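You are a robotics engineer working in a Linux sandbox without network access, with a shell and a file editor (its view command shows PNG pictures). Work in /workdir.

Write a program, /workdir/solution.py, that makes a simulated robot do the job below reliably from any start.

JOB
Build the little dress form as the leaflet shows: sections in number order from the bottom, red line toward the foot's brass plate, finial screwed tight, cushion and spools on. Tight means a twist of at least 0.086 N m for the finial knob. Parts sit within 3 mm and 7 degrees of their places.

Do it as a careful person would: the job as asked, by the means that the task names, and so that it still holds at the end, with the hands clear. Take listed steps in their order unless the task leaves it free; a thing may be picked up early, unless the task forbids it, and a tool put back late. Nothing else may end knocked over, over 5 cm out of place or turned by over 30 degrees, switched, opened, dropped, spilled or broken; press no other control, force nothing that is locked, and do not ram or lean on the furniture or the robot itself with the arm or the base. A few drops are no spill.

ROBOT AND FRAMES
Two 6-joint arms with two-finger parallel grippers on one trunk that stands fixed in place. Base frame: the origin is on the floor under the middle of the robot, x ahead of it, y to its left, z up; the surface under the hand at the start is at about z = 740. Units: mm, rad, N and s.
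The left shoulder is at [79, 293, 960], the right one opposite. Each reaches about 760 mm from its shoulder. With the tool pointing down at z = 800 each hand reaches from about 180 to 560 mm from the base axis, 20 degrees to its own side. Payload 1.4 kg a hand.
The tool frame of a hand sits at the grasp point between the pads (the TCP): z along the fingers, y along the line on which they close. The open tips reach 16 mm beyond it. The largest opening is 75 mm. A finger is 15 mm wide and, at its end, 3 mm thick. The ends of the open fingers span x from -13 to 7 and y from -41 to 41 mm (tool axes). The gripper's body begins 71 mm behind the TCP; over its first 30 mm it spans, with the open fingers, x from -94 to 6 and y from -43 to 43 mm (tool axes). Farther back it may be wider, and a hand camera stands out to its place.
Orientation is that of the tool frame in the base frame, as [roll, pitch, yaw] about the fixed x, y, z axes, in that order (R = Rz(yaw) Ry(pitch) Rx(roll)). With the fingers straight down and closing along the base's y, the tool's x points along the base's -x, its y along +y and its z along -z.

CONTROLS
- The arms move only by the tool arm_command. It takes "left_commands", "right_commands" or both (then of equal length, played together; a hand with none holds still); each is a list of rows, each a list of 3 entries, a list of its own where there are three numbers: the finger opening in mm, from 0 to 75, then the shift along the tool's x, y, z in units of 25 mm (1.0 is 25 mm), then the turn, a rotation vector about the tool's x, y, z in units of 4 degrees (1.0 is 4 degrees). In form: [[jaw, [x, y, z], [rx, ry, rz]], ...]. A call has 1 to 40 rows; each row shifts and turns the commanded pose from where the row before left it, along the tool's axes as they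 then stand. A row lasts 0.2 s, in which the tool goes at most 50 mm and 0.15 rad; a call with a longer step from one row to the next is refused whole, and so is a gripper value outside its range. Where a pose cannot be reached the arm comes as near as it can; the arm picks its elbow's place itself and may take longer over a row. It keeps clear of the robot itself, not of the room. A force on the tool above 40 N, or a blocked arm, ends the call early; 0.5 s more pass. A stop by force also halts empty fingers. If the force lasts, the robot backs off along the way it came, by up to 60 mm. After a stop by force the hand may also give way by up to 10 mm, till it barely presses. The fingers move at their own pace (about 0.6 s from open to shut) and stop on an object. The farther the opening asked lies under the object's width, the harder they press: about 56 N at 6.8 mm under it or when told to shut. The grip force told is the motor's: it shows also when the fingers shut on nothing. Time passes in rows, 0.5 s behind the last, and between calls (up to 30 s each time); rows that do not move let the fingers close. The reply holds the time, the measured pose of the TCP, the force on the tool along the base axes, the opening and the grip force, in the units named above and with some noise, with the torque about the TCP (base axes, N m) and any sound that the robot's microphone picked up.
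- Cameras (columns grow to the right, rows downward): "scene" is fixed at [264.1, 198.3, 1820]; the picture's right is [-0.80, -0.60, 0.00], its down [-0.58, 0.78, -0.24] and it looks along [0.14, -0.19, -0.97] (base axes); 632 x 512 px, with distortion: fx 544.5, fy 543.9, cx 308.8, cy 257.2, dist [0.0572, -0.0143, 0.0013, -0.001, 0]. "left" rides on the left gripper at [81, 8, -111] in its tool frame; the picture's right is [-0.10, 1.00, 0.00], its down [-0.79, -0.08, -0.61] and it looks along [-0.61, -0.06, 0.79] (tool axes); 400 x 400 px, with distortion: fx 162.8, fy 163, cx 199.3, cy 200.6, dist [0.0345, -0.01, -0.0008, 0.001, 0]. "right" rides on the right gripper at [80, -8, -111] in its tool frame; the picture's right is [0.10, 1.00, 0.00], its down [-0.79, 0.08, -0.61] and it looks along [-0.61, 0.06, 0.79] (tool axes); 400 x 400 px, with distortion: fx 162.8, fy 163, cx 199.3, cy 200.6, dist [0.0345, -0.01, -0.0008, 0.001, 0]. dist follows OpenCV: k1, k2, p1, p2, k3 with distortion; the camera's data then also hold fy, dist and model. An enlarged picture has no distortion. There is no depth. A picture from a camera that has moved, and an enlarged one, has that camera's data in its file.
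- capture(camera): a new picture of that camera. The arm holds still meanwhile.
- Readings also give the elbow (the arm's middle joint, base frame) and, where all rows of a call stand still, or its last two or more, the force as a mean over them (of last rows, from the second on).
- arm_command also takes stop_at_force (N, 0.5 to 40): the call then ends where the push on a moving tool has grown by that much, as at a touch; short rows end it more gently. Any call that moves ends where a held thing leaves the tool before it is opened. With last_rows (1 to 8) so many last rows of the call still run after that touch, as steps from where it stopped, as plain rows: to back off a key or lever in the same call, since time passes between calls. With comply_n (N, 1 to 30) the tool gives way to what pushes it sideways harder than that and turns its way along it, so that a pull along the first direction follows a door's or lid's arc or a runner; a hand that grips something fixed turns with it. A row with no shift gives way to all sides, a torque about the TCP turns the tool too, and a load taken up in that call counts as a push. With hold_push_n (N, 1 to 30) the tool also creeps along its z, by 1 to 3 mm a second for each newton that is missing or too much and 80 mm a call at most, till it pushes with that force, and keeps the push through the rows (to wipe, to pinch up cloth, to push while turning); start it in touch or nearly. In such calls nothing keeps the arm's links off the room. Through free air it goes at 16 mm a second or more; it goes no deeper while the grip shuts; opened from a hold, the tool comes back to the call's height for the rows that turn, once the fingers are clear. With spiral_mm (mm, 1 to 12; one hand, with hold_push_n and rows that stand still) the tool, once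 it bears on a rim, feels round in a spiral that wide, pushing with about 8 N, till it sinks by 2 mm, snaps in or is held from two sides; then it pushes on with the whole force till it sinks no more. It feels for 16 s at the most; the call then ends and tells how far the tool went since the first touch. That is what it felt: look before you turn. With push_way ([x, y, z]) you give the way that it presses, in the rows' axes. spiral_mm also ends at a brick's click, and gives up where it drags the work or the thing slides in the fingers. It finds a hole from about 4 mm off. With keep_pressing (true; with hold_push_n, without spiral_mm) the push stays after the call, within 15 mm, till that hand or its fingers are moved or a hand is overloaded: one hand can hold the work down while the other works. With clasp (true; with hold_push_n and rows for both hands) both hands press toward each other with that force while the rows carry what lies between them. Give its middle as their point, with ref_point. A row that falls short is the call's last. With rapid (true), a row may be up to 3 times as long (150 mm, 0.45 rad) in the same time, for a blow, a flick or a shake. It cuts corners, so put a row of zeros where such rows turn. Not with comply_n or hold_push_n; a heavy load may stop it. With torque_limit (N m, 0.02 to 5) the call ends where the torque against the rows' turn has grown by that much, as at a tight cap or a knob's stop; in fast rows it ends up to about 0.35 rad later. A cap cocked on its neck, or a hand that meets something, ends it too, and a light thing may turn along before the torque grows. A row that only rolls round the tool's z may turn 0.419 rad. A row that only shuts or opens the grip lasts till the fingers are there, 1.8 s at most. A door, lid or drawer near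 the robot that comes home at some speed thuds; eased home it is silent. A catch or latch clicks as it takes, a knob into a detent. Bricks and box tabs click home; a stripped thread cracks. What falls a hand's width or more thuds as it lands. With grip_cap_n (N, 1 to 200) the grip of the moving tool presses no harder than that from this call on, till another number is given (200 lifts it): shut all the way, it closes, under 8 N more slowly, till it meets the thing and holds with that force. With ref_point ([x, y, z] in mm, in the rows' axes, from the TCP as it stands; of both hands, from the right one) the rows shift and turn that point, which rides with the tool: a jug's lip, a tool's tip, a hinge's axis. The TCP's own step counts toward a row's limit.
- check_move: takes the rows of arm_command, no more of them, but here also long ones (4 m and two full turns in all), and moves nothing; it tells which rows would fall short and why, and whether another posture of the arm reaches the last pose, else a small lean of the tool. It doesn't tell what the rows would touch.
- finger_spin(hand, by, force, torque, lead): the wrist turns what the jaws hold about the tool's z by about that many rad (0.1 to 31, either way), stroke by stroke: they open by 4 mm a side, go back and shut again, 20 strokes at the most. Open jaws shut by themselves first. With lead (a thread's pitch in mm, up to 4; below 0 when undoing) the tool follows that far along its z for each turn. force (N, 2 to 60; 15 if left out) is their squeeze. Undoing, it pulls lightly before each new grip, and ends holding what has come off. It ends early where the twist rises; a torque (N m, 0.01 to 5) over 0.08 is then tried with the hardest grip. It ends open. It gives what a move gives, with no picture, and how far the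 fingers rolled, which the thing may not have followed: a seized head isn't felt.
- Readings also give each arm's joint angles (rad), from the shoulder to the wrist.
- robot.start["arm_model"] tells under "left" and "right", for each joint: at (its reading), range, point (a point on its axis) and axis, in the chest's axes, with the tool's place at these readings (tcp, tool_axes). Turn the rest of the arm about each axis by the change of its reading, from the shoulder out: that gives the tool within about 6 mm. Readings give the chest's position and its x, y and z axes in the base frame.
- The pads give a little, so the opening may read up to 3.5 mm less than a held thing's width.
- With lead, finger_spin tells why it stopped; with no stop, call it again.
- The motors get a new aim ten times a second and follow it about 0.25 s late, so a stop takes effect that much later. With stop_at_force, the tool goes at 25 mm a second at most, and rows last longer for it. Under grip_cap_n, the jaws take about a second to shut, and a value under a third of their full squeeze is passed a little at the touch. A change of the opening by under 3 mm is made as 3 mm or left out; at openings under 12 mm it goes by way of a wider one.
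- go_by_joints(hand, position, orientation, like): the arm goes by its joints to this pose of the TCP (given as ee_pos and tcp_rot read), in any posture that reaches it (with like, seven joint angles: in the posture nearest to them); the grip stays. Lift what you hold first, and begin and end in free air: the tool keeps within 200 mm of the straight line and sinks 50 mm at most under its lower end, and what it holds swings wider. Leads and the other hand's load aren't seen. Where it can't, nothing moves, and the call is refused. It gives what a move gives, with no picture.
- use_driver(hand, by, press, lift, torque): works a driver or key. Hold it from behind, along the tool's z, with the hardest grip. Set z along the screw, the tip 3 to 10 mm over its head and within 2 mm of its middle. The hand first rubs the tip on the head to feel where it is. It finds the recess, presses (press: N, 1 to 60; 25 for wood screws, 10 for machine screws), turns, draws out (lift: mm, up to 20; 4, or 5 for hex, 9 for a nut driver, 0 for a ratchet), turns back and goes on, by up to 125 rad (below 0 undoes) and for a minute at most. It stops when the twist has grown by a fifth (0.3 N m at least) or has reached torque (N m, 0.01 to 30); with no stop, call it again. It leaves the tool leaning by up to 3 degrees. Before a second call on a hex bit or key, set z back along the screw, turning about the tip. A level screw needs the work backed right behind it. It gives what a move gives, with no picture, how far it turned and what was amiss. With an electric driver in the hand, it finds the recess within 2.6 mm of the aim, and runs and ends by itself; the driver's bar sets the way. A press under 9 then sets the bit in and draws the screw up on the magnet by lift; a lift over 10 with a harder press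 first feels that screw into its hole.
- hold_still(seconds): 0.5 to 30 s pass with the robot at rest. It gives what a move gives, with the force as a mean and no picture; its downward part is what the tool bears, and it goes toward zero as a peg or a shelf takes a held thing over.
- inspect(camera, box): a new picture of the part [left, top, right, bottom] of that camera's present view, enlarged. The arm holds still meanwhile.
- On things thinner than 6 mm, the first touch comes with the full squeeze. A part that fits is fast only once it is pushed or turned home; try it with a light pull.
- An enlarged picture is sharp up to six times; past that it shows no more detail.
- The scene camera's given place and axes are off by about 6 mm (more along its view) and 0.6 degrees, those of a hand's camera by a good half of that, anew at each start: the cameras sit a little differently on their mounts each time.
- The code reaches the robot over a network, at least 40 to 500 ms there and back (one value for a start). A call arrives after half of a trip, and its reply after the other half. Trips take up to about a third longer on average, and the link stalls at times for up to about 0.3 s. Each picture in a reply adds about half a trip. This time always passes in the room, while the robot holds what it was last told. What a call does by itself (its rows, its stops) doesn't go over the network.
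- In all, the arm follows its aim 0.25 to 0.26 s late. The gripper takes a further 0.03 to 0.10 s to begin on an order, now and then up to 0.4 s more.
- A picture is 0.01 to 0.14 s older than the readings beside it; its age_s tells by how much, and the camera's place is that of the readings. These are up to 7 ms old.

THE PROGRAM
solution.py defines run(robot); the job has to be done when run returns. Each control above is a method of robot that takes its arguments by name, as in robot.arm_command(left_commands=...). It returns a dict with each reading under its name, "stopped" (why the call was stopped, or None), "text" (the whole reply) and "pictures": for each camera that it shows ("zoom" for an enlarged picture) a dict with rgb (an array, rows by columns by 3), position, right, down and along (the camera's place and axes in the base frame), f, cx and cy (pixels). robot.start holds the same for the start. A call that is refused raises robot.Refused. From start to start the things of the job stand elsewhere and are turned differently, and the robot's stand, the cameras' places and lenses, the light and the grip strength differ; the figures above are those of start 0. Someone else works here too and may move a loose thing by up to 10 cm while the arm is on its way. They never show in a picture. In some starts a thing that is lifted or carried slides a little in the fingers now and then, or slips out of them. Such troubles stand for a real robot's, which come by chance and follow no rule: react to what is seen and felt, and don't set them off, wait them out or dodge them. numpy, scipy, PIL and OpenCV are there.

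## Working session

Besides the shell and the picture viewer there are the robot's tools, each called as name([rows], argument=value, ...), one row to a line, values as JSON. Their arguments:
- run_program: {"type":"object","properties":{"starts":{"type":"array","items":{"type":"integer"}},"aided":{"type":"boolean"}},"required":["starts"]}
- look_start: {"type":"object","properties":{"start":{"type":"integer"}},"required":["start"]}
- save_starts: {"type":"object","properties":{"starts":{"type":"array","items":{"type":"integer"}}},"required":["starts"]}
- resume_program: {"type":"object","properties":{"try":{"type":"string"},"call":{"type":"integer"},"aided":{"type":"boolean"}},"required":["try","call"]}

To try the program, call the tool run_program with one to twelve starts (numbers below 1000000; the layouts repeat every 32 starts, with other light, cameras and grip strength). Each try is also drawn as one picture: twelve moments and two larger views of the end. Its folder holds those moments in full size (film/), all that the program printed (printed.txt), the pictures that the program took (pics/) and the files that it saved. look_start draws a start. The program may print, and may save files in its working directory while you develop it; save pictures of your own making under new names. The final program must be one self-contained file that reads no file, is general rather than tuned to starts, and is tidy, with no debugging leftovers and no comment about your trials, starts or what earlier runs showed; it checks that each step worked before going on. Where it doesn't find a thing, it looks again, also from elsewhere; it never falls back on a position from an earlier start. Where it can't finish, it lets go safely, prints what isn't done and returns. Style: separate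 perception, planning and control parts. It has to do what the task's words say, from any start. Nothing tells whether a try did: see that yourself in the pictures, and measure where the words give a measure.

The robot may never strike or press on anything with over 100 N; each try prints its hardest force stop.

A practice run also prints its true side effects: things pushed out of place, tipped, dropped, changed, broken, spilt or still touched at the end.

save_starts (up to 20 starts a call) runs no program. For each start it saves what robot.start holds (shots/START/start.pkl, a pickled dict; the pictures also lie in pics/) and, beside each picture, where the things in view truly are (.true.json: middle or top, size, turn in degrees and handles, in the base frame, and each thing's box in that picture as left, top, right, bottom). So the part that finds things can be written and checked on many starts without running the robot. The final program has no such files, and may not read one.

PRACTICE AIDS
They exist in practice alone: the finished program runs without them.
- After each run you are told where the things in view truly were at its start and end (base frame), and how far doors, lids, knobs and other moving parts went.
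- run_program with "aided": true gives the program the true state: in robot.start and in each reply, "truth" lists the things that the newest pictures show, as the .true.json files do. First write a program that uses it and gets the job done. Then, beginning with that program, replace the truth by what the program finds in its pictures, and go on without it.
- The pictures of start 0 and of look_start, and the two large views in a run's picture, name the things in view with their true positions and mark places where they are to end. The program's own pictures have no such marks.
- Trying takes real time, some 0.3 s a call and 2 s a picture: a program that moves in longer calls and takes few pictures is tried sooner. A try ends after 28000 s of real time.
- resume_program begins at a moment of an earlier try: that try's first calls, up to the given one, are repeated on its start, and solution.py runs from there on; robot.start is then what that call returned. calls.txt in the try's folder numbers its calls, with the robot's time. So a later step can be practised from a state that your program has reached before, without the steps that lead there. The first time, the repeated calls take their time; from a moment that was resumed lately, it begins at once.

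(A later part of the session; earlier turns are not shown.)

```bash
cd /workdir; grep -n "=====\|SETBACK\|hoist\|DROPPED\|gripped foot\|STOPPED\|plan " runs/044_start239/log.txt | head -32 | cut -c1-200; cat src/f_planning.py | sed -n 215,330p
```

```text
227:[c138 p75 t181] ===== stage hem board 
228:[c138 p75 t181] plan hem board lift right 4.09 0.38 0.00 
229:[c138 p75 t181] plan hem board slide None inf None None 
249:[c159 p82 t237] ===== stage section 2 
250:[c159 p82 t237] plan section 2 lift right 7.35 0.10 0.00 
251:[c159 p82 t237] plan section 2 slide None inf None None 
267:[c180 p89 t280] ===== place_foot foot 
268:[c180 p89 t280] plan foot fit right 1.36 0.48 0.00 
277:[c189 p92 t298] gripped foot gap 20.00 width 20.00 force [1.2 0.1 1.6] moved [-0.6  1.5  0.1] 
278:[c193 p92 t306] STOPPED arm_command stopped in row 9 (right hand): the arm was blocked; the commanded pose is now the measured one 
279:[c193 p92 t306] SETBACK stopped in row 9 (right hand): the arm was blocked; the commanded pose is now the measured one 
284:[c201 p94 t320] ===== find foot 
294:[c205 p96 t324] ===== place_foot foot 
295:[c205 p96 t324] plan foot fit right 3.41 0.48 0.00 
304:[c215 p99 t342] gripped foot gap 20.00 width 20.00 force [-2.2 -1.6  0.4] moved [1.5 0.7 1.1] 
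305:[c219 p99 t349] STOPPED arm_command stopped in row 9 (right hand): the arm was blocked; the commanded pose is now the measured one 
306:[c219 p99 t349] SETBACK stopped in row 9 (right hand): the arm was blocked; the commanded pose is now the measured one 
311:[c228 p101 t365] ===== find foot 
319:[c233 p103 t370] ===== place_foot foot 
320:[c233 p103 t370] plan foot fit right 5.40 0.48 0.00 
332:[c246 p106 t394] gripped foot gap 20.00 width 20.00 force [1.6 1.1 0.6] moved [-0.2  0.2  1. ] 
333:[c250 p106 t402] hoist 11.50 [-4.  -2.5  1.7] [  3.4   2.8 -11.3] 
343:[c264 p110 t430] ===== make_handy section 5 
344:[c264 p110 t430] plan section 5 fit right 7.31 0.10 0.00 
345:[c264 p110 t430] ===== make_handy blue spool 
346:[c264 p110 t430] plan blue spool fit right 1.94 0.38 0.00 
347:[c264 p110 t430] ===== make_handy section 6 
348:[c264 p110 t430] plan section 6 fit None inf None None 
349:[c264 p110 t430] plan section 6 lift left 4.75 0.10 0.00 
350:[c264 p110 t430] plan section 6 slide None inf None None 
364:[c286 p117 t486] ===== make_handy section 6 
365:[c286 p117 t486] plan section 6 fit left 3.16 0.38 0.00 
                           for share in shares[np.argsort(abs(shares - 0.5))])

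            while (onward := dijkstra(web, indices=1, return_predecessors=True)[1])[0] >= 0:
                way = [0]
                while way[-1] != 1:
                    way.append(onward[way[-1]])
                blocked = next(((a, b) for a, b in zip(way, way[1:]) if not free(a, b)), None)
                if blocked is None:
                    return [nodes[i] for i in way[1:]]
                web[blocked], web[blocked[::-1]] = 0, 0
        return None


def lookout_pose(side, bearing, distance, height, turn, tilt):
    """The pose of a hand at a bearing and distance from its shoulder; the right arm mirrors the left."""
    sign = SIDES[side]
    position = SHOULDER[side] * [1, 1, 0] + rz(sign * bearing) @ [distance, 0, height]
    return tool(position, sign * (bearing + turn), tilt)


def posture(side, *lookout):
    return joints(side, lookout_pose(side, *lookout))[0]


def crowding(clearance):
    """What it costs to work with little room."""
    return 12 / clearance if clearance > 3 else math.inf


class Planner:
    """Chooses the site for the form, and which hand takes a part how and where to."""

    def __init__(self, belief, top, fixtures):
        self.belief, self.fixtures = belief, np.vstack([fixtures, own_body()])
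        self.free = cv2.distanceTransform(top.astype(np.uint8), cv2.DIST_L2, 5) * CELL
        sites = [standing(x, y, -math.pi / 2) for x in (345, 330, 360) for y in (0, -25, 25, -50, 50)]
        rim = np.pad(oval(100, 70), ((0, 0), (0, 1)))
        self.site = max(sites, key=lambda T: min(self.elbow_room(carry(T, rim)).min(), 20))

    def elbow_room(self, points):
        """How far points of the table are from its edges and from things that aren't parts."""
        return self.free[cells_of(points)]

    def amend_chart(self):
        """A charted thing in the middle of which a part turns out to stand was that part."""
        for name in self.belief.poses:
            x, y, z = self.belief.where(name)[:3, 3]
            distances = norm(self.fixtures[:, :2] - [x, y], axis=1)
            if z < TABLE + 3 and distances.min() < 4:
                self.fixtures = self.fixtures[distances > SHAPES[name].radius + 15]

    def room(self, *left_out, ghosts=()):
        """The room as believed, with ghosts of parts where they are to end."""
        things = [(name, T) for name, T in self.belief.poses.items()
                  if name not in left_out and name not in self.belief.holder]
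        return Room(self.belief, self.fixtures, things + [(name, self.site @ PLACES[name][0]) for name in ghosts])

    def in_the_way(self, name):
        """Whether a part lies where the foot is to stand or where the hands work round it."""
        x, y, _ = carry(inv(self.site) @ self.belief.where(name), SHAPES[name].vertices).T
        return np.hypot(x / 112, y / 85).min() < (1.6 if name == "pole" else 1)

    def neighbours(self, name):
        """The parts that lie near a part or near the hand's way to it, nearest first."""
        now = self.belief.where(name)[:3, 3]
        inward = min(((shoulder - now) * [1, 1, 0] for shoulder in SHOULDER.values()), key=norm)
        gaps = {other: rod_distance(T[None, :3, 3], now, now + inward * 90 / norm(inward), SHAPES[other].radius)[0]
                for other, T in self.belief.poses.items() if other != name}
        return sorted((other for other in gaps if gaps[other] < SHAPES[name].radius + 45), key=gaps.get)

    def places_on_form(self, name):
        """The poses, all alike, in which a part may end."""
        if name == "foot":
            return [(standing(*self.site[:2, 3], -math.pi / 2), 0.0), (standing(*self.site[:2, 3], math.pi / 2), 8.0)]
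        turns = 24 if name in ROUND else 4 if name == "pole" else 1
        return [(self.site @ PLACES[name][0] @ pose(rz(math.tau * k / turns)), 0.0) for k in range(turns)]

    def places_inward(self, name, side):
        """Poses nearer to a shoulder to which a part can be slid without meeting anything."""
        shape, now = SHAPES[name], self.belief.where(name)
        inward = (SHOULDER[side] - now[:3, 3]) * [1, 1, 0]
        others, places = cKDTree(self.room(name).points[:, :2]), []
        for length, swing in itertools.product((90, 60, 35), (0, 0.35, -0.35, 0.7, -0.7)):
            step = rz(swing) @ inward * length / norm(inward)
            swept = np.vstack([carry(now, shape.vertices) + step * share for share in np.linspace(0.2, 1, 9)])
            if norm(inward) > 540 and others.query(swept[:, :2])[0].min() > 10 and self.elbow_room(swept).min() > 5:
                places.append((shift(*step) @ now, abs(swing) + 60 / length))
        return places

    def places_on_table(self, name, side, away_from=None, radius=None):
        """Free spots near a part or at a radius from the shoulder, and turns there, that suit building with it."""
        shape, now = SHAPES[name], self.belief.where(name)
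        spots = MAP_POINTS[::8, ::8].reshape(-1, 3)
        away = spots - SHOULDER[side]
        distance, bearing = norm(away[:, :2], axis=1), np.arctan2(away[:, 1], away[:, 0])
        others = self.room(name, ghosts=["foot"]).points
        others = cKDTree(others[others[:, 2] < TABLE + 60, :2])
        space = np.minimum(others.query(spots[:, :2], distance_upper_bound=200)[0], self.elbow_room(spots))
        space -= shape.size / 2 if lean(now) > 0.5 else shape.radius
        unhandy = abs(distance - radius) / 50 if radius else abs(distance - 380) / 200
        costs = (norm(spots - now[:3, 3], axis=1) / 250 + 45 / np.clip(space, 1, 60) + unhandy
                 + np.maximum(260 - norm(spots - self.site[:3, 3], axis=1), 0) / 25)
        if away_from:
            costs[norm(spots - self.belief.where(away_from)[:3, 3], axis=1) < 230] = math.inf
        costs[(space < 18) | (distance < 230) | (distance > 540) | (abs(bearing) > 0.8)] = math.inf
        building = SIDES[side] * math.pi / 2 + heading(self.site)
        places = []
        for _ in range(10):
            best = costs.argmin()
            if costs[best] == math.inf:
                break
            for turn in np.arange(-9, 9) * math.pi / 9:
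                awkward = 0 if name in ROUND or name == "pole" else min(abs(turn) ** 3 / 3, 4)
                places.append((standing(*spots[best, :2], bearing[best] + turn - building), costs[best] + awkward))
            costs[norm(spots - spots[best], axis=1) < 50] = math.inf
        return places
```

```bash
cd /workdir; cat tmp/t64.py; python3 tmp/t64.py 044/239 right 189 194 8 | cut -c1-200; python3 tmp/t64.py 044/239 right 246 251 8 | cut -c1-200;  grep -h "hoist" runs/04[1-4]_*/log.txt | cut -c1-100 | awk '{print $5,$6,$7,$8,$9,$10}' | head -50 | paste - - 
```

```text
import pickle,sys,numpy as np,glob
np.set_printoptions(precision=1,suppress=True,linewidth=200)
L=pickle.load(open(glob.glob('/workdir/runs/'+sys.argv[1].replace('/','_start'))[0]+'/log.pkl','rb')); s=sys.argv[2]
for i in range(int(sys.argv[3]),int(sys.argv[4])+1):
    n,k,r=L[i]
    if s+'_ee_pos' not in r: print(i,n); continue
    rows=k.get(s+'_commands',[])
    print(i,n,len(rows),'jaw',rows and rows[0][0],'sum',np.sum([x[1] for x in rows],0)*25 if rows else '','t %.1f'%r['time'],np.array(r[s+'_ee_pos']),'F',np.array(r[s+'_force']),'gap',r[s+'_finger_gap'],'gf',r[s+'_grasp_force'],{a:b for a,b in k.items() if 'command' not in a and a in('grip_cap_n',)})
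print(L[int(sys.argv[5])][2]['text'][:900])
189 arm_command 3 jaw 0.0 sum [0. 0. 0.] t 298.3 [522.6   9.8 781.7] F [1.2 0.1 1.6] gap 20.0 gf 50.1 {'grip_cap_n': 200.0}
190 arm_command 4 jaw 0.0 sum [-27.6  15.5 -16.5] t 299.9 [523.8   8.7 783.7] F [-0.6 -0.4 -5. ] gap 20.0 gf 50.1 {}
191 arm_command 4 jaw 0.0 sum [-23.1  13.1 -12.6] t 301.4 [524.9   8.9 785.6] F [ 2.4  1.9 -5.4] gap 20.0 gf 49.5 {}
192 arm_command 4 jaw 0.0 sum [-19.9  12.1  -9.8] t 303.0 [525.4   8.8 786.6] F [-1.3 -0.7 -9.5] gap 20.0 gf 50.4 {}
193 arm_command 9 jaw 0.0 sum [-24.3   8.2 -27.7] t 306.1 [514.1   4.6 784.4] F [-0.4  0.1 -6.9] gap 19.7 gf 50.0 {}
194 arm_command 3 jaw 0.0 sum [0. 0. 0.] t 307.5 [514.1   4.6 784.4] F [-0.5  0.  -5.3] gap 20.0 gf 49.8 {}
5.93 times; it has an f, cx and cy of its own
246 arm_command 3 jaw 0.0 sum [0. 0. 0.] t 394.4 [524.7  13.6 780.9] F [1.6 1.1 0.6] gap 20.0 gf 50.2 {'grip_cap_n': 200.0}
247 arm_command 4 jaw 0.0 sum [-23.4  13.5 -11.5] t 396.0 [525.1  12.9 782.5] F [-3.1 -2.4 -4.9] gap 20.0 gf 50.1 {}
248 arm_command 4 jaw 0.0 sum [-21.   12.1 -11.6] t 397.6 [526.1  13.1 783.8] F [-2.2 -1.5 -6. ] gap 20.0 gf 50.3 {}
249 arm_command 4 jaw 0.0 sum [-20.4  12.  -10.6] t 399.1 [528.2  13.4 785.9] F [ -1.2  -0.2 -10.6] gap 20.0 gf 50.0 {}
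250 arm_command 9 jaw 0.0 sum [-25.1   7.7 -29.4] t 401.7 [531.5  15.7 813. ] F [  3.4   2.8 -11.3] gap 20.0 gf 50.3 {}
251 inspect
5.93 times; it has an f, cx and cy of its own
11.50 [-2.1 2.4 1.9] [ -1.	11.50 [-0.3 0. 1.6] [ 0.7
11.50 [-0.4 0.5 3.9] [ 2.3	11.50 [-4.8 -3.1 -0.3] [ 1.1
11.50 [-0.4 -1.1 1.9] [ 1.1	11.50 [-1.7 -0.1 5.4] [ 1.
11.50 [ 1. -0.1 3.6] [	11.50 [-1.4 1.8 1.7] [ -0.1
11.50 [-1.1 0.8 4.4] [ -0.4	11.50 [0.8 0.8 5.2] [ 0.3
11.50 [-5.7 -0.6 -0.4] [ -1.4	11.50 [2.9 0.9 3.8] [ -0.8
11.50 [0.2 0.8 5.9] [ 2.1	11.50 [2.1 1.8 3.7] [ 2.5
11.50 [-0.1 -0.4 1.9] [ 0.	11.50 [-0.6 -0.6 2.6] [ -2.1
11.50 [-2.1 -0.8 5.3] [ 0.6	11.50 [2.3 0.1 2.5] [ 3.8
11.50 [-3.3 -3.8 3.5] [ 3.9	11.50 [-1.1 0.4 1.5] [ -0.4
11.50 [-0.2 -0.5 1.5] [ -0.7	11.50 [ 1.3 -0.6 3.9] [
11.50 [-4.2 6.2 4.4] [ 1.9	11.50 [-0.4 -0.9 1.4] [ 0.
11.50 [-1.8 -0.7 4.3] [ 0.7	11.50 [0.1 0.6 3.1] [ -0.3
11.50 [6.1 2. 3.2] [ 0.1	11.50 [-0.9 -1.6 3.2] [ 0.4
11.50 [-0.7 -1.2 5.1] [ 0.4	11.50 [-1.6 -0.6 5. ] [
11.50 [-2.9 -1.1 2.4] [ -0.2	11.50 [3.1 0.3 4.3] [ 0.3
11.50 [4. 3.1 7.5] [ -1.5	11.50 [-3.2 0.4 3.3] [ -1.4
11.50 [1.8 2.3 2.2] [ 0.4	11.50 [ 1.1 -1.8 4.4] [
11.50 [-2.3 -1. 2. ] [	11.50 [ 2.5 -1.5 3.9] [
11.50 [2.9 0.8 4.6] [ 1.1	11.50 [-0.6 -2.9 2.6] [ 0.2
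11.50 [0.3 0.1 4.2] [ 1.7	11.50 [-3.4 -1.1 2.6] [ 4.1
11.50 [-0.8 -1.3 5.2] [ -3.6	11.50 [-3. -2.9 5.6] [ 0.
11.50 [-0.7 -2.2 1.4] [ 3.3	11.50 [4.5 1.7 4.6] [ 1.5
11.50 [-4. -2.5 1.7] [ 3.4	11.50 [ 0.2 -0.9 4. ]
11.50 [-2. -0. 3.1] [ 2.1	11.50 [-0.8 -0.4 2.2] [ -0.3
```

run_program(starts=[320,322,323,325,327,330,332,336,337,338,339,343])

```text
start 320: the program ran to its end; ended at 1829 s after 1006 calls; force stops 0; side effects: none; picture: runs/045_start320/film.png
truly, at the start (base frame, mm): iron foot middle [544.0, 72.0, 763.0], turned -90.0 degrees; pin cushion ring middle [523.0, 288.0, 750.0], turned -89.0 degrees; turned pole middle [451.0, 446.0, 786.0], turned 109.0 degrees; hem board middle [398.0, 20.0, 753.0], turned -178.0 degrees; hem section middle [514.0, -302.0, 754.0], turned -16.0 degrees; hip section middle [393.0, 153.0, 754.0], turned -154.0 degrees; seat section middle [400.0, -126.0, 755.0], turned -91.0 degrees; belly section middle [528.0, 429.0, 754.0], turned 45.0 degrees; waist section middle [370.0, -339.0, 754.0], turned 126.0 degrees; rib section middle [411.0, 285.0, 754.0], turned -62.0 degrees; bust section middle [666.0, -321.0, 754.0], turned 105.0 degrees; shoulder section middle [494.0, -173.0, 763.0], turned 70.0 degrees; neck piece middle [331.0, -183.0, 749.0], turned -70.0 degrees; short thread spool middle [404.0, -207.0, 756.0], turned -54.0 degrees; short thread spool middle [632.0, -236.0, 756.0], turned -86.0 degrees; finial knob middle [635.0, -25.0, 754.0], turned -107.0 degrees
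truly, at the end (base frame, mm): iron foot middle [342.0, -7.0, 763.0], turned -91.0 degrees; pin cushion ring middle [343.0, -7.0, 762.0], turned -160.0 degrees; turned pole middle [343.0, -8.0, 800.0], turned -1.0 degrees; hem board middle [344.0, -8.0, 847.0], turned -89.0 degrees; hem section middle [345.0, -8.0, 866.0], turned -89.0 degrees; hip section middle [345.0, -8.0, 887.0], turned -89.0 degrees; seat section middle [345.0, -8.0, 908.0], turned -90.0 degrees; belly section middle [343.0, -8.0, 929.0], turned -90.0 degrees; waist section middle [341.0, -7.0, 950.0], turned -90.0 degrees; rib section middle [338.0, -7.0, 971.0], turned -91.0 degrees; bust section middle [338.0, -7.0, 992.0], turned -91.0 degrees; shoulder section middle [341.0, -6.0, 1022.0], turned -91.0 degrees; neck piece middle [342.0, -6.0, 1028.0], turned -88.0 degrees; short thread spool middle [343.0, 55.0, 768.0], turned -21.0 degrees; short thread spool middle [342.0, -70.0, 768.0], turned -61.0 degrees; finial knob middle [342.0, -6.0, 1051.0], turned -101.0 degrees
The dress form is built and its finial is tight.

start 322: the program ran to its end; ended at 1713 s after 931 calls; force stops 0; side effects: none; picture: runs/045_start322/film.png
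truly, at the start (base frame, mm): iron foot middle [502.0, 49.0, 763.0], turned -92.0 degrees; pin cushion ring middle [592.0, 213.0, 750.0], turned -11.0 degrees; turned pole middle [693.0, 352.0, 786.0], turned -66.0 degrees; hem board middle [363.0, 18.0, 753.0], turned -152.0 degrees; hem section middle [444.0, -265.0, 754.0], turned 130.0 degrees; hip section middle [322.0, 343.0, 754.0], turned -48.0 degrees; seat section middle [339.0, -154.0, 754.0], turned 175.0 degrees; belly section middle [623.0, 91.0, 754.0], turned 70.0 degrees; waist section middle [313.0, -351.0, 754.0], turned 151.0 degrees; rib section middle [556.0, 419.0, 755.0], turned 70.0 degrees; bust section middle [622.0, -190.0, 754.0], turned -89.0 degrees; shoulder section middle [431.0, 277.0, 763.0], turned 110.0 degrees; neck piece middle [390.0, -86.0, 749.0], turned -100.0 degrees; short thread spool middle [551.0, -252.0, 756.0], turned 49.0 degrees; short thread spool middle [737.0, -183.0, 756.0], turned -64.0 degrees; finial knob middle [350.0, -243.0, 754.0], turned -60.0 degrees
truly, at the end (base frame, mm): iron foot middle [342.0, -5.0, 763.0], turned -91.0 degrees; pin cushion ring middle [342.0, -4.0, 762.0], turned -105.0 degrees; turned pole middle [342.0, -5.0, 800.0], turned 179.0 degrees; hem board middle [343.0, -5.0, 847.0], turned -89.0 degrees; hem section middle [344.0, -5.0, 866.0], turned -89.0 degrees; hip section middle [344.0, -6.0, 887.0], turned -89.0 degrees; seat section middle [344.0, -6.0, 908.0], turned -90.0 degrees; belly section middle [342.0, -6.0, 929.0], turned -90.0 degrees; waist section middle [341.0, -5.0, 950.0], turned -90.0 degrees; rib section middle [337.0, -5.0, 971.0], turned -91.0 degrees; bust section middle [337.0, -5.0, 992.0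], turned -91.0 degrees; shoulder section middle [341.0, -4.0, 1022.0], turned -91.0 degrees; neck piece middle [341.0, -4.0, 1028.0], turned -63.0 degrees; short thread spool middle [344.0, 56.0, 768.0], turned 103.0 degrees; short thread spool middle [341.0, -67.0, 768.0], turned -17.0 degrees; finial knob middle [342.0, -4.0, 1051.0], turned -39.0 degrees
The dress form is built and its finial is tight.

start 323: the program ran to its end; ended at 1983 s after 1052 calls; force stops 0; side effects: none; picture: runs/045_start323/film.png
truly, at the start (base frame, mm): iron foot middle [473.0, -121.0, 763.0], turned -87.0 degrees; pin cushion ring middle [590.0, -11.0, 750.0], turned -105.0 degrees; turned pole middle [739.0, 58.0, 786.0], turned -126.0 degrees; hem board middle [403.0, -332.0, 753.0], turned 91.0 degrees; hem section middle [366.0, -479.0, 754.0], turned -23.0 degrees; hip section middle [311.0, 114.0, 754.0], turned -38.0 degrees; seat section middle [334.0, -80.0, 755.0], turned 131.0 degrees; belly section middle [710.0, 131.0, 754.0], turned -136.0 degrees; waist section middle [750.0, -506.0, 754.0], turned 40.0 degrees; rib section middle [477.0, 243.0, 754.0], turned -160.0 degrees; bust section middle [321.0, -269.0, 754.0], turned 82.0 degrees; shoulder section middle [473.0, 70.0, 763.0], turned -38.0 degrees; neck piece middle [591.0, -153.0, 749.0], turned -49.0 degrees; short thread spool middle [475.0, -415.0, 756.0], turned -46.0 degrees; short thread spool middle [524.0, -502.0, 756.0], turned -40.0 degrees; finial knob middle [603.0, -307.0, 754.0], turned -12.0 degrees
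truly, at the end (base frame, mm): iron foot middle [350.0, -3.0, 763.0], turned -91.0 degrees; pin cushion ring middle [350.0, -3.0, 762.0], turned -139.0 degrees; turned pole middle [350.0, -3.0, 800.0], turned 180.0 degrees; hem board middle [351.0, -3.0, 847.0], turned -89.0 degrees; hem section middle [352.0, -3.0, 866.0], turned -89.0 degrees; hip section middle [352.0, -3.0, 887.0], turned -90.0 degrees; seat section middle [352.0, -2.0, 908.0], turned -91.0 degrees; belly section middle [350.0, -3.0, 929.0], turned -91.0 degrees; waist section middle [349.0, -3.0, 950.0], turned -91.0 degrees; rib section middle [346.0, -3.0, 971.0], turned -91.0 degrees; bust section middle [345.0, -3.0, 992.0], turned -91.0 degrees; shoulder section middle [349.0, -4.0, 1022.0], turned -91.0 degrees; neck piece middle [351.0, -4.0, 1028.0], turned 10.0 degrees; short thread spool middle [351.0, 58.0, 768.0], turned 8.0 degrees; short thread spool middle [349.0, -66.0, 768.0], turned 22.0 degrees; finial knob middle [350.0, -4.0, 1051.0], turned 40.0 degrees
The dress form is built and its finial is tight.

start 325: the program ran to its end; ended at 1896 s after 922 calls; force stops 0; side effects: none; picture: runs/045_start325/film.png
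truly, at the start (base frame, mm): iron foot middle [500.0, -123.0, 763.0], turned -90.0 degrees; pin cushion ring middle [573.0, 22.0, 750.0], turned 150.0 degrees; turned pole middle [473.0, 283.0, 786.0], turned -158.0 degrees; hem board middle [352.0, -123.0, 753.0], turned -101.0 degrees; hem section middle [454.0, -504.0, 754.0], turned 16.0 degrees; hip section middle [347.0, 39.0, 754.0], turned 131.0 degrees; seat section middle [341.0, -309.0, 754.0], turned 146.0 degrees; belly section middle [438.0, 173.0, 754.0], turned 15.0 degrees; waist section middle [353.0, -510.0, 755.0], turned -105.0 degrees; rib section middle [331.0, 193.0, 754.0], turned 51.0 degrees; bust section middle [440.0, -315.0, 754.0], turned -90.0 degrees; shoulder section middle [463.0, 58.0, 763.0], turned -121.0 degrees; neck piece middle [597.0, -167.0, 749.0], turned 170.0 degrees; short thread spool middle [621.0, -98.0, 756.0], turned -53.0 degrees; short thread spool middle [514.0, -289.0, 756.0], turned 150.0 degrees; finial knob middle [659.0, -434.0, 754.0], turned -129.0 degrees
truly, at the end (base frame, mm): iron foot middle [344.0, 5.0, 763.0], turned -90.0 degrees; pin cushion ring middle [344.0, 7.0, 762.0], turned 104.0 degrees; turned pole middle [344.0, 6.0, 800.0], turned 90.0 degrees; hem board middle [345.0, 6.0, 847.0], turned -90.0 degrees; hem section middle [346.0, 6.0, 866.0], turned -90.0 degrees; hip section middle [346.0, 6.0, 887.0], turned -91.0 degrees; seat section middle [345.0, 6.0, 908.0], turned -90.0 degrees; belly section middle [344.0, 6.0, 929.0], turned -90.0 degrees; waist section middle [342.0, 6.0, 950.0], turned -89.0 degrees; rib section middle [339.0, 6.0, 971.0], turned -89.0 degrees; bust section middle [339.0, 6.0, 992.0], turned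 -90.0 degrees; shoulder section middle [343.0, 6.0, 1022.0], turned -90.0 degrees; neck piece middle [343.0, 5.0, 1028.0], turned -114.0 degrees; short thread spool middle [343.0, 67.0, 768.0], turned 12.0 degrees; short thread spool middle [345.0, -57.0, 768.0], turned -174.0 degrees; finial knob middle [344.0, 6.0, 1051.0], turned -49.0 degrees
Setback: stopped in row 9 (right hand): the held thing left the tool; the commanded pose is now the measured one
Setback: the hem board isn't in the hand as it should be
The dress form is built and its finial is tight.

start 327: the program ran to its end; ended at 2024 s after 1139 calls; force stops 0; side effects: none; picture: runs/045_start327/film.png
truly, at the start (base frame, mm): iron foot middle [658.0, -201.0, 763.0], turned -6.0 degrees; pin cushion ring middle [381.0, 43.0, 750.0], turned -92.0 degrees; turned pole middle [472.0, 154.0, 786.0], turned 101.0 degrees; hem board middle [400.0, -233.0, 753.0], turned 89.0 degrees; hem section middle [505.0, -400.0, 755.0], turned 1.0 degrees; hip section middle [407.0, 301.0, 754.0], turned -43.0 degrees; seat section middle [515.0, -68.0, 754.0], turned 84.0 degrees; belly section middle [641.0, 49.0, 754.0], turned 175.0 degrees; waist section middle [386.0, -355.0, 754.0], turned 120.0 degrees; rib section middle [374.0, 169.0, 754.0], turned -66.0 degrees; bust section middle [494.0, -236.0, 754.0], turned -176.0 degrees; shoulder section middle [696.0, -51.0, 763.0], turned -168.0 degrees; neck piece middle [668.0, -304.0, 749.0], turned 85.0 degrees; short thread spool middle [760.0, -428.0, 756.0], turned 45.0 degrees; short thread spool middle [347.0, -459.0, 756.0], turned -121.0 degrees; finial knob middle [371.0, -32.0, 754.0], turned 7.0 degrees
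truly, at the end (base frame, mm): iron foot middle [352.0, 5.0, 763.0], turned 90.0 degrees; pin cushion ring middle [354.0, 5.0, 762.0], turned -72.0 degrees; turned pole middle [353.0, 6.0, 800.0], turned 0.0 degrees; hem board middle [352.0, 6.0, 847.0], turned 90.0 degrees; hem section middle [351.0, 6.0, 866.0], turned 90.0 degrees; hip section middle [351.0, 6.0, 887.0], turned 89.0 degrees; seat section middle [352.0, 6.0, 908.0], turned 89.0 degrees; belly section middle [353.0, 6.0, 929.0], turned 90.0 degrees; waist section middle [355.0, 6.0, 950.0], turned 90.0 degrees; rib section middle [358.0, 5.0, 971.0], turned 90.0 degrees; bust section middle [358.0, 5.0, 992.0], turned 90.0 degrees; shoulder section middle [353.0, 5.0, 1022.0], turned 90.0 degrees; neck piece middle [352.0, 5.0, 1028.0], turned 163.0 degrees; short thread spool middle [354.0, -57.0, 768.0], turned 130.0 degrees; short thread spool middle [352.0, 67.0, 768.0], turned -33.0 degrees; finial knob middle [352.0, 5.0, 1051.0], turned 21.0 degrees
Setback: stopped in row 7 (right hand): the held thing left the tool; the commanded pose is now the measured one
Setback: stopped in row 4 (left hand): the held thing left the tool; the commanded pose is now the measured one
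The dress form is built and its finial is tight.

start 330: the program ran to its end; ended at 1670 s after 931 calls; force stops 0; side effects: none; picture: runs/045_start330/film.png
truly, at the start (base frame, mm): iron foot middle [472.0, -129.0, 763.0], turned -100.0 degrees; pin cushion ring middle [567.0, 41.0, 750.0], turned -9.0 degrees; turned pole middle [598.0, -167.0, 786.0], turned -102.0 degrees; hem board middle [266.0, -25.0, 753.0], turned -144.0 degrees; hem section middle [604.0, -296.0, 755.0], turned -93.0 degrees; hip section middle [388.0, 111.0, 754.0], turned -109.0 degrees; seat section middle [309.0, -375.0, 754.0], turned 150.0 degrees; belly section middle [594.0, 282.0, 754.0], turned -41.0 degrees; waist section middle [304.0, -270.0, 754.0], turned -11.0 degrees; rib section middle [401.0, 251.0, 754.0], turned -54.0 degrees; bust section middle [581.0, -505.0, 754.0], turned 85.0 degrees; shoulder section middle [676.0, 163.0, 763.0], turned 19.0 degrees; neck piece middle [468.0, 15.0, 749.0], turned 58.0 degrees; short thread spool middle [421.0, -312.0, 756.0], turned -156.0 degrees; short thread spool middle [417.0, -389.0, 756.0], turned 12.0 degrees; finial knob middle [365.0, -157.0, 754.0], turned -79.0 degrees
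truly, at the end (base frame, mm): iron foot middle [348.0, -1.0, 763.0], turned -90.0 degrees; pin cushion ring middle [348.0, 0.0, 762.0], turned -67.0 degrees; turned pole middle [348.0, -2.0, 800.0], turned 0.0 degrees; hem board middle [349.0, -2.0, 847.0], turned -88.0 degrees; hem section middle [350.0, -2.0, 866.0], turned -88.0 degrees; hip section middle [350.0, -2.0, 887.0], turned -89.0 degrees; seat section middle [350.0, -2.0, 908.0], turned -88.0 degrees; belly section middle [348.0, -3.0, 929.0], turned -89.0 degrees; waist section middle [347.0, -2.0, 950.0], turned -89.0 degrees; rib section middle [343.0, -2.0, 971.0], turned -90.0 degrees; bust section middle [343.0, -2.0, 992.0], turned -90.0 degrees; shoulder section middle [346.0, -2.0, 1022.0], turned -90.0 degrees; neck piece middle [347.0, -2.0, 1028.0], turned 61.0 degrees; short thread spool middle [348.0, 61.0, 768.0], turned -110.0 degrees; short thread spool middle [347.0, -64.0, 768.0], turned 61.0 degrees; finial knob middle [347.0, -2.0, 1051.0], turned -92.0 degrees
Setback: the hem board isn't where it was
The dress form is built and its finial is tight.

start 332: the program ran to its end; ended at 2331 s after 1606 calls; force stops 0; side effects: none; picture: runs/045_start332/film.png
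truly, at the start (base frame, mm): iron foot middle [514.0, 27.0, 763.0], turned -85.0 degrees; pin cushion ring middle [637.0, 79.0, 750.0], turned -147.0 degrees; turned pole middle [476.0, 372.0, 786.0], turned 65.0 degrees; hem board middle [373.0, -241.0, 753.0], turned 131.0 degrees; hem section middle [434.0, -430.0, 754.0], turned 163.0 degrees; hip section middle [330.0, 60.0, 754.0], turned 35.0 degrees; seat section middle [320.0, -389.0, 755.0], turned 137.0 degrees; belly section middle [674.0, 314.0, 754.0], turned -103.0 degrees; waist section middle [601.0, -185.0, 754.0], turned -53.0 degrees; rib section middle [393.0, 375.0, 754.0], turned -10.0 degrees; bust section middle [332.0, -118.0, 754.0], turned 14.0 degrees; shoulder section middle [381.0, 184.0, 763.0], turned 4.0 degrees; neck piece middle [615.0, -396.0, 749.0], turned 171.0 degrees; short thread spool middle [626.0, -268.0, 756.0], turned 101.0 degrees; short thread spool middle [458.0, -260.0, 756.0], turned -142.0 degrees; finial knob middle [655.0, 1.0, 754.0], turned 43.0 degrees
truly, at the end (base frame, mm): iron foot middle [337.0, -4.0, 763.0], turned -91.0 degrees; pin cushion ring middle [337.0, -3.0, 762.0], turned 128.0 degrees; turned pole middle [337.0, -5.0, 800.0], turned -2.0 degrees; hem board middle [338.0, -5.0, 847.0], turned -95.0 degrees; hem section middle [339.0, -5.0, 866.0], turned -95.0 degrees; hip section middle [339.0, -5.0, 887.0], turned -96.0 degrees; seat section middle [338.0, -4.0, 908.0], turned -97.0 degrees; bust section middle [332.0, -4.0, 992.0], turned -101.0 degrees; shoulder section middle [521.0, 355.0, 763.0], turned -94.0 degrees; neck piece middle [522.0, 356.0, 770.0], turned -119.0 degrees; short thread spool middle [338.0, 58.0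, 768.0], turned 143.0 degrees; short thread spool middle [336.0, -67.0, 768.0], turned -91.0 degrees; finial knob middle [522.0, 355.0, 799.0], turned 79.0 degrees; pearl middle [388.0, 497.0, 750.0], turned -90.0 degrees; short diamond point middle [398.0, 610.0, 788.0], turned -90.0 degrees; pearl middle [463.0, 505.0, 750.0], turned -90.0 degrees
Setback: stopped in row 9 (left hand): the held thing left the tool; the commanded pose is now the measured one
Setback: a pose is out of reach
Setback: the finial doesn't sit right
Setback: the shoulder doesn't show where it should
Setback: can't find: finial
Setback: can't find: finial
Setback: can't find: finial
Setback: can't find: finial
Setback: can't find: finial
Setback: can't find: finial
Setback: can't find: finial
Setback: can't find: finial
Not finished: not on the form: finial.

start 336: the program ran to its end; ended at 2070 s after 1028 calls; force stops 0; side effects: none; picture: runs/045_start336/film.png
truly, at the start (base frame, mm): iron foot middle [488.0, 75.0, 763.0], turned 92.0 degrees; pin cushion ring middle [685.0, -2.0, 750.0], turned -1.0 degrees; turned pole middle [388.0, 165.0, 786.0], turned 105.0 degrees; hem board middle [477.0, -228.0, 753.0], turned -167.0 degrees; hem section middle [466.0, -405.0, 754.0], turned 128.0 degrees; hip section middle [420.0, -91.0, 754.0], turned 81.0 degrees; seat section middle [364.0, -236.0, 754.0], turned -73.0 degrees; belly section middle [708.0, 115.0, 754.0], turned 18.0 degrees; waist section middle [320.0, -343.0, 754.0], turned 146.0 degrees; rib section middle [632.0, 310.0, 754.0], turned 94.0 degrees; bust section middle [604.0, -220.0, 754.0], turned 65.0 degrees; shoulder section middle [596.0, 104.0, 763.0], turned -88.0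 degrees; neck piece middle [581.0, -422.0, 749.0], turned -10.0 degrees; short thread spool middle [645.0, -306.0, 756.0], turned -23.0 degrees; short thread spool middle [521.0, -511.0, 756.0], turned -36.0 degrees; finial knob middle [561.0, -307.0, 754.0], turned -58.0 degrees
truly, at the end (base frame, mm): iron foot middle [352.0, -1.0, 763.0], turned -89.0 degrees; pin cushion ring middle [352.0, -2.0, 762.0], turned -58.0 degrees; turned pole middle [352.0, 0.0, 800.0], turned 1.0 degrees; hem board middle [354.0, 0.0, 847.0], turned -89.0 degrees; hem section middle [355.0, 0.0, 866.0], turned -89.0 degrees; hip section middle [355.0, 0.0, 887.0], turned -88.0 degrees; seat section middle [355.0, 1.0, 908.0], turned -88.0 degrees; belly section middle [353.0, 1.0, 929.0], turned -88.0 degrees; waist section middle [352.0, 1.0, 950.0], turned -88.0 degrees; rib section middle [349.0, 0.0, 971.0], turned -88.0 degrees; bust section middle [349.0, 0.0, 992.0], turned -89.0 degrees; shoulder section middle [352.0, 0.0, 1022.0], turned -89.0 degrees; neck piece middle [353.0, -1.0, 1028.0], turned 107.0 degrees; short thread spool middle [351.0, 61.0, 768.0], turned 16.0 degrees; short thread spool middle [353.0, -63.0, 768.0], turned 33.0 degrees; finial knob middle [353.0, 0.0, 1051.0], turned 11.0 degrees
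Setback: the cushion doesn't sit right
The dress form is built and its finial is tight.

start 337: the program ran to its end; ended at 1966 s after 1023 calls; force stops 0; side effects: none; picture: runs/045_start337/film.png
truly, at the start (base frame, mm): iron foot middle [465.0, 196.0, 763.0], turned -100.0 degrees; pin cushion ring middle [424.0, 378.0, 750.0], turned 77.0 degrees; turned pole middle [354.0, 187.0, 786.0], turned -118.0 degrees; hem board middle [263.0, 529.0, 753.0], turned 119.0 degrees; hem section middle [609.0, 59.0, 754.0], turned -107.0 degrees; hip section middle [279.0, 370.0, 754.0], turned 125.0 degrees; seat section middle [378.0, -49.0, 754.0], turned 19.0 degrees; belly section middle [591.0, 369.0, 754.0], turned 143.0 degrees; waist section middle [361.0, -164.0, 754.0], turned 90.0 degrees; rib section middle [412.0, 483.0, 754.0], turned -44.0 degrees; bust section middle [645.0, -104.0, 754.0], turned -27.0 degrees; shoulder section middle [265.0, 185.0, 763.0], turned -88.0 degrees; neck piece middle [605.0, 187.0, 749.0], turned -8.0 degrees; short thread spool middle [462.0, 63.0, 756.0], turned -108.0 degrees; short thread spool middle [641.0, -271.0, 756.0], turned -54.0 degrees; finial knob middle [274.0, -112.0, 754.0], turned -25.0 degrees
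truly, at the end (base frame, mm): iron foot middle [349.0, 10.0, 763.0], turned -89.0 degrees; pin cushion ring middle [349.0, 11.0, 762.0], turned -28.0 degrees; turned pole middle [349.0, 10.0, 800.0], turned -179.0 degrees; hem board middle [350.0, 10.0, 847.0], turned -88.0 degrees; hem section middle [351.0, 10.0, 866.0], turned -88.0 degrees; hip section middle [351.0, 10.0, 887.0], turned -89.0 degrees; seat section middle [351.0, 10.0, 908.0], turned -88.0 degrees; belly section middle [349.0, 9.0, 929.0], turned -88.0 degrees; waist section middle [347.0, 9.0, 950.0], turned -89.0 degrees; rib section middle [344.0, 9.0, 971.0], turned -90.0 degrees; bust section middle [344.0, 9.0, 992.0], turned -90.0 degrees; shoulder section middle [347.0, 9.0, 1022.0], turned -89.0 degrees; neck piece middle [348.0, 10.0, 1028.0], turned -58.0 degrees; short thread spool middle [348.0, 72.0, 768.0], turned -114.0 degrees; short thread spool middle [350.0, -52.0, 768.0], turned -1.0 degrees; finial knob middle [348.0, 9.0, 1051.0], turned 11.0 degrees
Setback: a pose is out of reach
The dress form is built and its finial is tight.

start 338: the program ran to its end; ended at 1830 s after 1003 calls; force stops 0; side effects: none; picture: runs/045_start338/film.png
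truly, at the start (base frame, mm): iron foot middle [452.0, -68.0, 763.0], turned -94.0 degrees; pin cushion ring middle [618.0, 217.0, 750.0], turned -10.0 degrees; turned pole middle [544.0, 18.0, 786.0], turned 176.0 degrees; hem board middle [280.0, -155.0, 753.0], turned -117.0 degrees; hem section middle [584.0, -471.0, 755.0], turned 0.0 degrees; hip section middle [312.0, -2.0, 754.0], turned 48.0 degrees; seat section middle [352.0, -314.0, 754.0], turned 37.0 degrees; belly section middle [417.0, 238.0, 754.0], turned -165.0 degrees; waist section middle [288.0, -500.0, 754.0], turned -18.0 degrees; rib section middle [322.0, 304.0, 754.0], turned 83.0 degrees; bust section middle [479.0, -224.0, 754.0], turned 175.0 degrees; shoulder section middle [368.0, 140.0, 763.0], turned -49.0 degrees; neck piece middle [559.0, -56.0, 749.0], turned -5.0 degrees; short thread spool middle [515.0, -309.0, 756.0], turned 94.0 degrees; short thread spool middle [585.0, -350.0, 756.0], turned -20.0 degrees; finial knob middle [568.0, -140.0, 754.0], turned 48.0 degrees
truly, at the end (base frame, mm): iron foot middle [341.0, -2.0, 763.0], turned -91.0 degrees; pin cushion ring middle [341.0, -1.0, 762.0], turned -68.0 degrees; turned pole middle [341.0, -2.0, 800.0], turned 90.0 degrees; hem board middle [342.0, -2.0, 847.0], turned -90.0 degrees; hem section middle [343.0, -2.0, 866.0], turned -89.0 degrees; hip section middle [343.0, -3.0, 887.0], turned -89.0 degrees; seat section middle [343.0, -3.0, 908.0], turned -89.0 degrees; belly section middle [341.0, -3.0, 929.0], turned -90.0 degrees; waist section middle [340.0, -3.0, 950.0], turned -89.0 degrees; rib section middle [336.0, -3.0, 971.0], turned -90.0 degrees; bust section middle [336.0, -2.0, 992.0], turned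 -90.0 degrees; shoulder section middle [340.0, -2.0, 1022.0], turned -90.0 degrees; neck piece middle [341.0, -2.0, 1028.0], turned 18.0 degrees; short thread spool middle [341.0, 60.0, 768.0], turned 137.0 degrees; short thread spool middle [340.0, -64.0, 768.0], turned 23.0 degrees; finial knob middle [341.0, -2.0, 1051.0], turned 99.0 degrees
Setback: stopped in row 7 (right hand): the held thing left the tool; the commanded pose is now the measured one
Setback: the finial doesn't sit right
The dress form is built and its finial is tight.

start 339: the program ran to its end; ended at 2352 s after 1092 calls; force stops 0; side effects: none; picture: runs/045_start339/film.png
truly, at the start (base frame, mm): iron foot middle [448.0, -110.0, 763.0], turned -90.0 degrees; pin cushion ring middle [567.0, -76.0, 750.0], turned 45.0 degrees; turned pole middle [504.0, 38.0, 786.0], turned -72.0 degrees; hem board middle [321.0, -125.0, 753.0], turned -70.0 degrees; hem section middle [481.0, -418.0, 755.0], turned -63.0 degrees; hip section middle [296.0, 88.0, 754.0], turned -161.0 degrees; seat section middle [345.0, -320.0, 754.0], turned -8.0 degrees; belly section middle [431.0, 239.0, 754.0], turned -121.0 degrees; waist section middle [507.0, -279.0, 754.0], turned -15.0 degrees; rib section middle [294.0, 241.0, 754.0], turned 31.0 degrees; bust section middle [636.0, -519.0, 754.0], turned -55.0 degrees; shoulder section middle [415.0, 113.0, 763.0], turned 156.0 degrees; neck piece middle [556.0, -167.0, 749.0], turned -19.0 degrees; short thread spool middle [408.0, -238.0, 756.0], turned 6.0 degrees; short thread spool middle [232.0, -322.0, 756.0], turned 141.0 degrees; finial knob middle [290.0, -498.0, 754.0], turned 149.0 degrees
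truly, at the end (base frame, mm): iron foot middle [357.0, 6.0, 763.0], turned -90.0 degrees; pin cushion ring middle [356.0, 5.0, 762.0], turned 169.0 degrees; turned pole middle [357.0, 6.0, 800.0], turned -180.0 degrees; hem board middle [358.0, 7.0, 847.0], turned -90.0 degrees; hem section middle [359.0, 7.0, 866.0], turned -90.0 degrees; hip section middle [360.0, 7.0, 887.0], turned -90.0 degrees; seat section middle [360.0, 7.0, 908.0], turned -91.0 degrees; belly section middle [358.0, 8.0, 929.0], turned -90.0 degrees; waist section middle [356.0, 8.0, 950.0], turned -90.0 degrees; rib section middle [353.0, 7.0, 971.0], turned -90.0 degrees; bust section middle [353.0, 7.0, 992.0], turned -90.0 degrees; shoulder section middle [356.0, 7.0, 1022.0], turned -90.0 degrees; neck piece middle [357.0, 6.0, 1028.0], turned 89.0 degrees; short thread spool middle [356.0, 68.0, 768.0], turned 35.0 degrees; finial knob middle [357.0, 7.0, 1051.0], turned -48.0 degrees; short diamond point middle [348.0, 510.0, 788.0], turned -90.0 degrees
Setback: a pose is out of reach
The dress form is built and its finial is tight.

start 343: the program ran to its end; ended at 1676 s after 963 calls; force stops 0; side effects: none; picture: runs/045_start343/film.png
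truly, at the start (base frame, mm): iron foot middle [417.0, 99.0, 763.0], turned -42.0 degrees; pin cushion ring middle [599.0, 105.0, 750.0], turned -46.0 degrees; turned pole middle [399.0, 386.0, 786.0], turned -143.0 degrees; hem board middle [226.0, 7.0, 753.0], turned 40.0 degrees; hem section middle [592.0, -30.0, 754.0], turned -45.0 degrees; hip section middle [234.0, 156.0, 754.0], turned 70.0 degrees; seat section middle [388.0, -104.0, 754.0], turned 142.0 degrees; belly section middle [614.0, 304.0, 754.0], turned 133.0 degrees; waist section middle [297.0, -351.0, 754.0], turned 153.0 degrees; rib section middle [285.0, 268.0, 754.0], turned 96.0 degrees; bust section middle [395.0, -364.0, 754.0], turned 92.0 degrees; shoulder section middle [380.0, 287.0, 763.0], turned 128.0 degrees; neck piece middle [372.0, -232.0, 749.0], turned 60.0 degrees; short thread spool middle [534.0, -334.0, 756.0], turned 66.0 degrees; short thread spool middle [594.0, -379.0, 756.0], turned -104.0 degrees; finial knob middle [601.0, -230.0, 754.0], turned 113.0 degrees
truly, at the end (base frame, mm): iron foot middle [352.0, -2.0, 763.0], turned -90.0 degrees; pin cushion ring middle [352.0, -1.0, 762.0], turned -119.0 degrees; turned pole middle [352.0, -2.0, 800.0], turned 90.0 degrees; hem board middle [354.0, -2.0, 847.0], turned -90.0 degrees; hem section middle [354.0, -2.0, 866.0], turned -90.0 degrees; hip section middle [355.0, -2.0, 887.0], turned -90.0 degrees; seat section middle [354.0, -1.0, 908.0], turned -90.0 degrees; belly section middle [353.0, -1.0, 929.0], turned -90.0 degrees; waist section middle [352.0, -1.0, 950.0], turned -90.0 degrees; rib section middle [348.0, -2.0, 971.0], turned -90.0 degrees; bust section middle [348.0, -2.0, 992.0], turned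 -90.0 degrees; shoulder section middle [351.0, -2.0, 1022.0], turned -90.0 degrees; neck piece middle [352.0, -3.0, 1028.0], turned 38.0 degrees; short thread spool middle [352.0, 60.0, 768.0], turned 141.0 degrees; short thread spool middle [352.0, -65.0, 768.0], turned -41.0 degrees; finial knob middle [352.0, -2.0, 1051.0], turned 177.0 degrees
The dress form is built and its finial is tight.
```

```bash
cd /workdir; n=$(grep -n "===== add finial" runs/045_start332/log.txt | head -1 | cut -d: -f1); tail -n +$n runs/045_start332/log.txt | grep -v "measure \(section\|hem\|foot\|blue\|yellow\|cushion\|pole\)" | head -90 | cut -c1-150
```

```text
[c704 p264 t1255] ===== add finial 
[c704 p264 t1255] plan finial fit right 4.98 0.87 0.00 
[c707 p265 t1261] measure finial q=0.93 n=273 px=0.17 True 2.75  chi=0
[c709 p266 t1266] settle [-0.6  1.2 -0.9] 
[c711 p267 t1267] measure finial q=0.92 n=257 px=0.16 True 1.60  chi=1
[c711 p267 t1267] at [1.1 2.4 0.9] 
[c712 p267 t1269] again glide [-0.5 -0.4 -2.1] 
[c713 p267 t1270] again glide [-1.5  0.1 -2. ] 
[c714 p267 t1274] again ease [ 1.7 -2.8  0.4] 
[c715 p267 t1275] again glide [ 0.4 -0.3  0.8] 
[c716 p267 t1277] gripped finial gap 27.10 width 28.00 force [-0.9 -0.5  1.1] moved [-0.2  0.9  0.6] 
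[c718 p268 t1279] measure finial q=0.85 n=222 px=0.16 True 2.79  chi=0
[c718 p268 t1279] lifted finial gap 27.10 force [ 0.7  0.7 -2.2] moved [ 0.8  0.3  1.4  0.1 -0.5 -0. ] 
[c721 p269 t1285] measure finial q=0.75 n=197 px=0.16 True 2.01  chi=0
[c722 p270 t1285] measure finial q=0.66 n=73 px=0.37 True 0.78  chi=1
[c722 p270 t1285] measure shoulder q=0.84 n=144 px=0.40 True 2.77  chi=1
[c724 p271 t1291] measure finial q=0.68 n=87 px=0.32 True 0.83  chi=0
[c724 p271 t1291] measure shoulder q=0.83 n=156 px=0.33 True 1.20  chi=3
[c724 p271 t1291] align [ 0.5  0.5 14.8 -0.1 -0.3  0. ] 
[c725 p271 t1297] down 5.50 [-1.   2.   5.6] force [-0.3 -0.3  1.4] 
[c728 p272 t1301] measure finial q=0.76 n=114 px=0.28 True 0.83  chi=0
[c728 p272 t1301] measure shoulder q=0.43 n=91 px=0.28 True 1.61  chi=19
[c728 p272 t1301] seated [ 2.1 -2.   5.8 -0.1 -1.2  0. ] 
[c732 p273 t1306] measure finial q=0.85 n=131 px=0.30 True 2.34  chi=9
[c732 p273 t1306] measure shoulder q=0.35 n=80 px=0.30 False 1.05  chi=9
[c732 p273 t1306] left [ 2.  -3.2 -0.   0.1 -0.7  0. ] 
[c732 p273 t1306] SETBACK the finial doesn't sit right 
[c735 p274 t1309] measure finial q=0.78 n=45 px=0.89 True 1.16  chi=2
[c735 p274 t1309] ===== add finial 
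[c735 p274 t1309] plan finial fit left 4.08 0.82 0.00 
[c740 p275 t1322] measure finial q=0.98 n=278 px=0.17 True 2.58  chi=1
[c742 p277 t1322] measure finial q=0.93 n=138 px=0.33 True 0.81  chi=0
[c742 p277 t1322] measure shoulder q=0.26 n=68 px=0.33 False 1.46  chi=0
[c742 p277 t1322] left [ 1.5 -3.  -1.1  0.4 -0.7  0. ] 
[c743 p277 t1328] settle [ 0.7 -0.3 -0.7] 
[c745 p278 t1329] measure finial q=0.77 n=220 px=0.16 True 1.52  chi=2
[c745 p278 t1329] at [ 0.7  0.7 -2.8] 
[c746 p278 t1331] again glide [ 0.6  1.2 -0.8] 
[c747 p278 t1333] gripped finial gap 26.90 width 28.00 force [ 0.2 -0.5  0.5] moved [0.8 0.5 0.8] 
[c749 p279 t1335] measure finial q=0.77 n=197 px=0.16 True 2.79  chi=2
[c749 p279 t1335] lifted finial gap 26.90 force [-1.5  0.8 -0.6] moved [ 0.2 -0.1  1.3 -0.1 -0.1  0. ] 
[c752 p280 t1339] measure finial q=0.81 n=210 px=0.16 True 2.01  chi=0
[c753 p281 t1339] measure finial q=0.75 n=90 px=0.35 True 0.78  chi=0
[c753 p281 t1339] measure shoulder q=0.11 n=27 px=0.35 False 2.80  chi=0
[c753 p281 t1339] measure shoulder q=0.15 n=33 px=0.35 False 7.24  chi=0
[c753 p281 t1339] measure shoulder q=0.22 n=32 px=0.35 False 18.96  chi=0
[c753 p281 t1339] SETBACK the shoulder doesn't show where it should 
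[c757 p283 t1343] measure finial q=0.81 n=212 px=0.16 True 3.96  chi=0
[c761 p285 t1350] measure finial q=0.79 n=204 px=0.16 True 2.02  chi=4
[c762 p285 t1355] settle [-24.1  -0.3 -29.6] 
[c763 p285 t1360] settle [-23.9  -0.9 -27.7] 
[c764 p285 t1366] settle [-22.8  -2.2 -23.4] 
[c767 p285 t1373] down [-25.3  -1.3 -23.5] [-5.9 -1.7 16.5] 
[c771 p286 t1378] measure finial q=0.03 n=7 px=0.18 False 3.71  chi=4
[c771 p286 t1378] measure finial q=0.04 n=10 px=0.18 False 8.82  chi=4
[c771 p286 t1378] measure finial q=0.08 n=25 px=0.18 False 19.96  chi=4
[c772 p287 t1378] ===== find finial 
[c776 p289 t1384] spot [520. 350. 750.] 26.728191 
[c776 p289 t1384] identify shoulder 0.70 r0.00 | section 3 0.39 r0.00 | shoulder 0.27 r0.00 | section 3 0.22 r0.00 
[c776 p289 t1384] identify finial 0.92 r0.00 | finial 0.91 r0.00 | finial 0.89 r0.00 | finial 0.89 r0.00 
[c776 p289 t1384] hunt finial 0.92 q=0.92 n=101 px=0.45 0.80 45.11 
[c776 p289 t1384] hunt finial 0.91 q=0.91 n=103 px=0.45 0.82 45.14 
[c776 p289 t1384] hunt finial 0.89 q=0.89 n=102 px=0.45 0.84 45.43 
[c776 p289 t1384] hunt finial 0.89 q=0.89 n=99 px=0.46 0.83 45.29 
[c777 p290 t1384] spot [575. 265. 750.] 30.524368 
[c777 p290 t1384] identify section 6 0.25 r0.00 | section 7 0.16 r0.00 | section 6 0.16 r0.00 | section 7 0.14 r0.00 
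[c777 p290 t1384] identify finial 0.24 r0.00 | finial 0.22 r0.00 | finial 0.19 r0.00 | finial 0.19 r0.00 
[c778 p291 t1384] spot [407.5 610.  750. ] 39.578964 
[c778 p291 t1384] identify hem board 0.19 r0.00 | section 5 0.18 r0.00 | section 1 0.17 r0.00 | section 2 0.17 r0.00 
[c778 p291 t1384] identify finial 0.29 r0.00 | finial 0.26 r0.00 | finial 0.25 r0.00 | finial 0.25 r0.00 
[c779 p292 t1384] spot [480.  612.5 750. ] 40.11383 
[c779 p292 t1384] identify hem board 0.14 r0.00 | section 1 0.13 r0.00 | section 6 0.11 r0.00 | hem board 0.11 r0.00 
[c779 p292 t1384] identify finial 0.24 r0.00 | finial 0.21 r0.00 | finial 0.20 r0.00 | finial 0.18 r0.00 
[c780 p293 t1384] spot [530. 610. 750.] 37.58218 
[c780 p293 t1384] identify hem board 0.18 r0.00 | hem board 0.18 r0.00 | pole 0.13 r0.00 | pole 0.12 r0.00 
[c780 p293 t1384] identify finial 0.22 r0.00 | finial 0.19 r0.00 | finial 0.19 r0.00 | finial 0.18 r0.00 
[c781 p294 t1384] spot [387.5 500.  750. ] 6.5861883 
[c781 p294 t1384] identify [] 
[c781 p294 t1384] identify [] 
[c782 p295 t1384] spot [465. 510. 750.] 7.146951 
[c782 p295 t1384] identify [] 
[c782 p295 t1384] identify finial 0.27 r0.00 
[c783 p296 t1384] spot [537.5 495.  750. ] 7.6370387 
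[c783 p296 t1384] identify [] 
[c783 p296 t1384] identify [] 
[c784 p297 t1384] identify finial 0.07 r0.00 
[c788 p299 t1394] spot [442.5 615.  750. ] 40.131104 
[c788 p299 t1394] identify section 1 0.16 r0.00 | hem board 0.16 r0.00 | section 6 0.15 r0.00 | pole 0.14 r0.00 
[c788 p299 t1394] identify finial 0.28 r0.00 | finial 0.27 r0.00 | finial 0.21 r0.00 | finial 0.21 r0.00 
[c789 p300 t1394] spot [487.5 615.  750. ] 40.067722 
```

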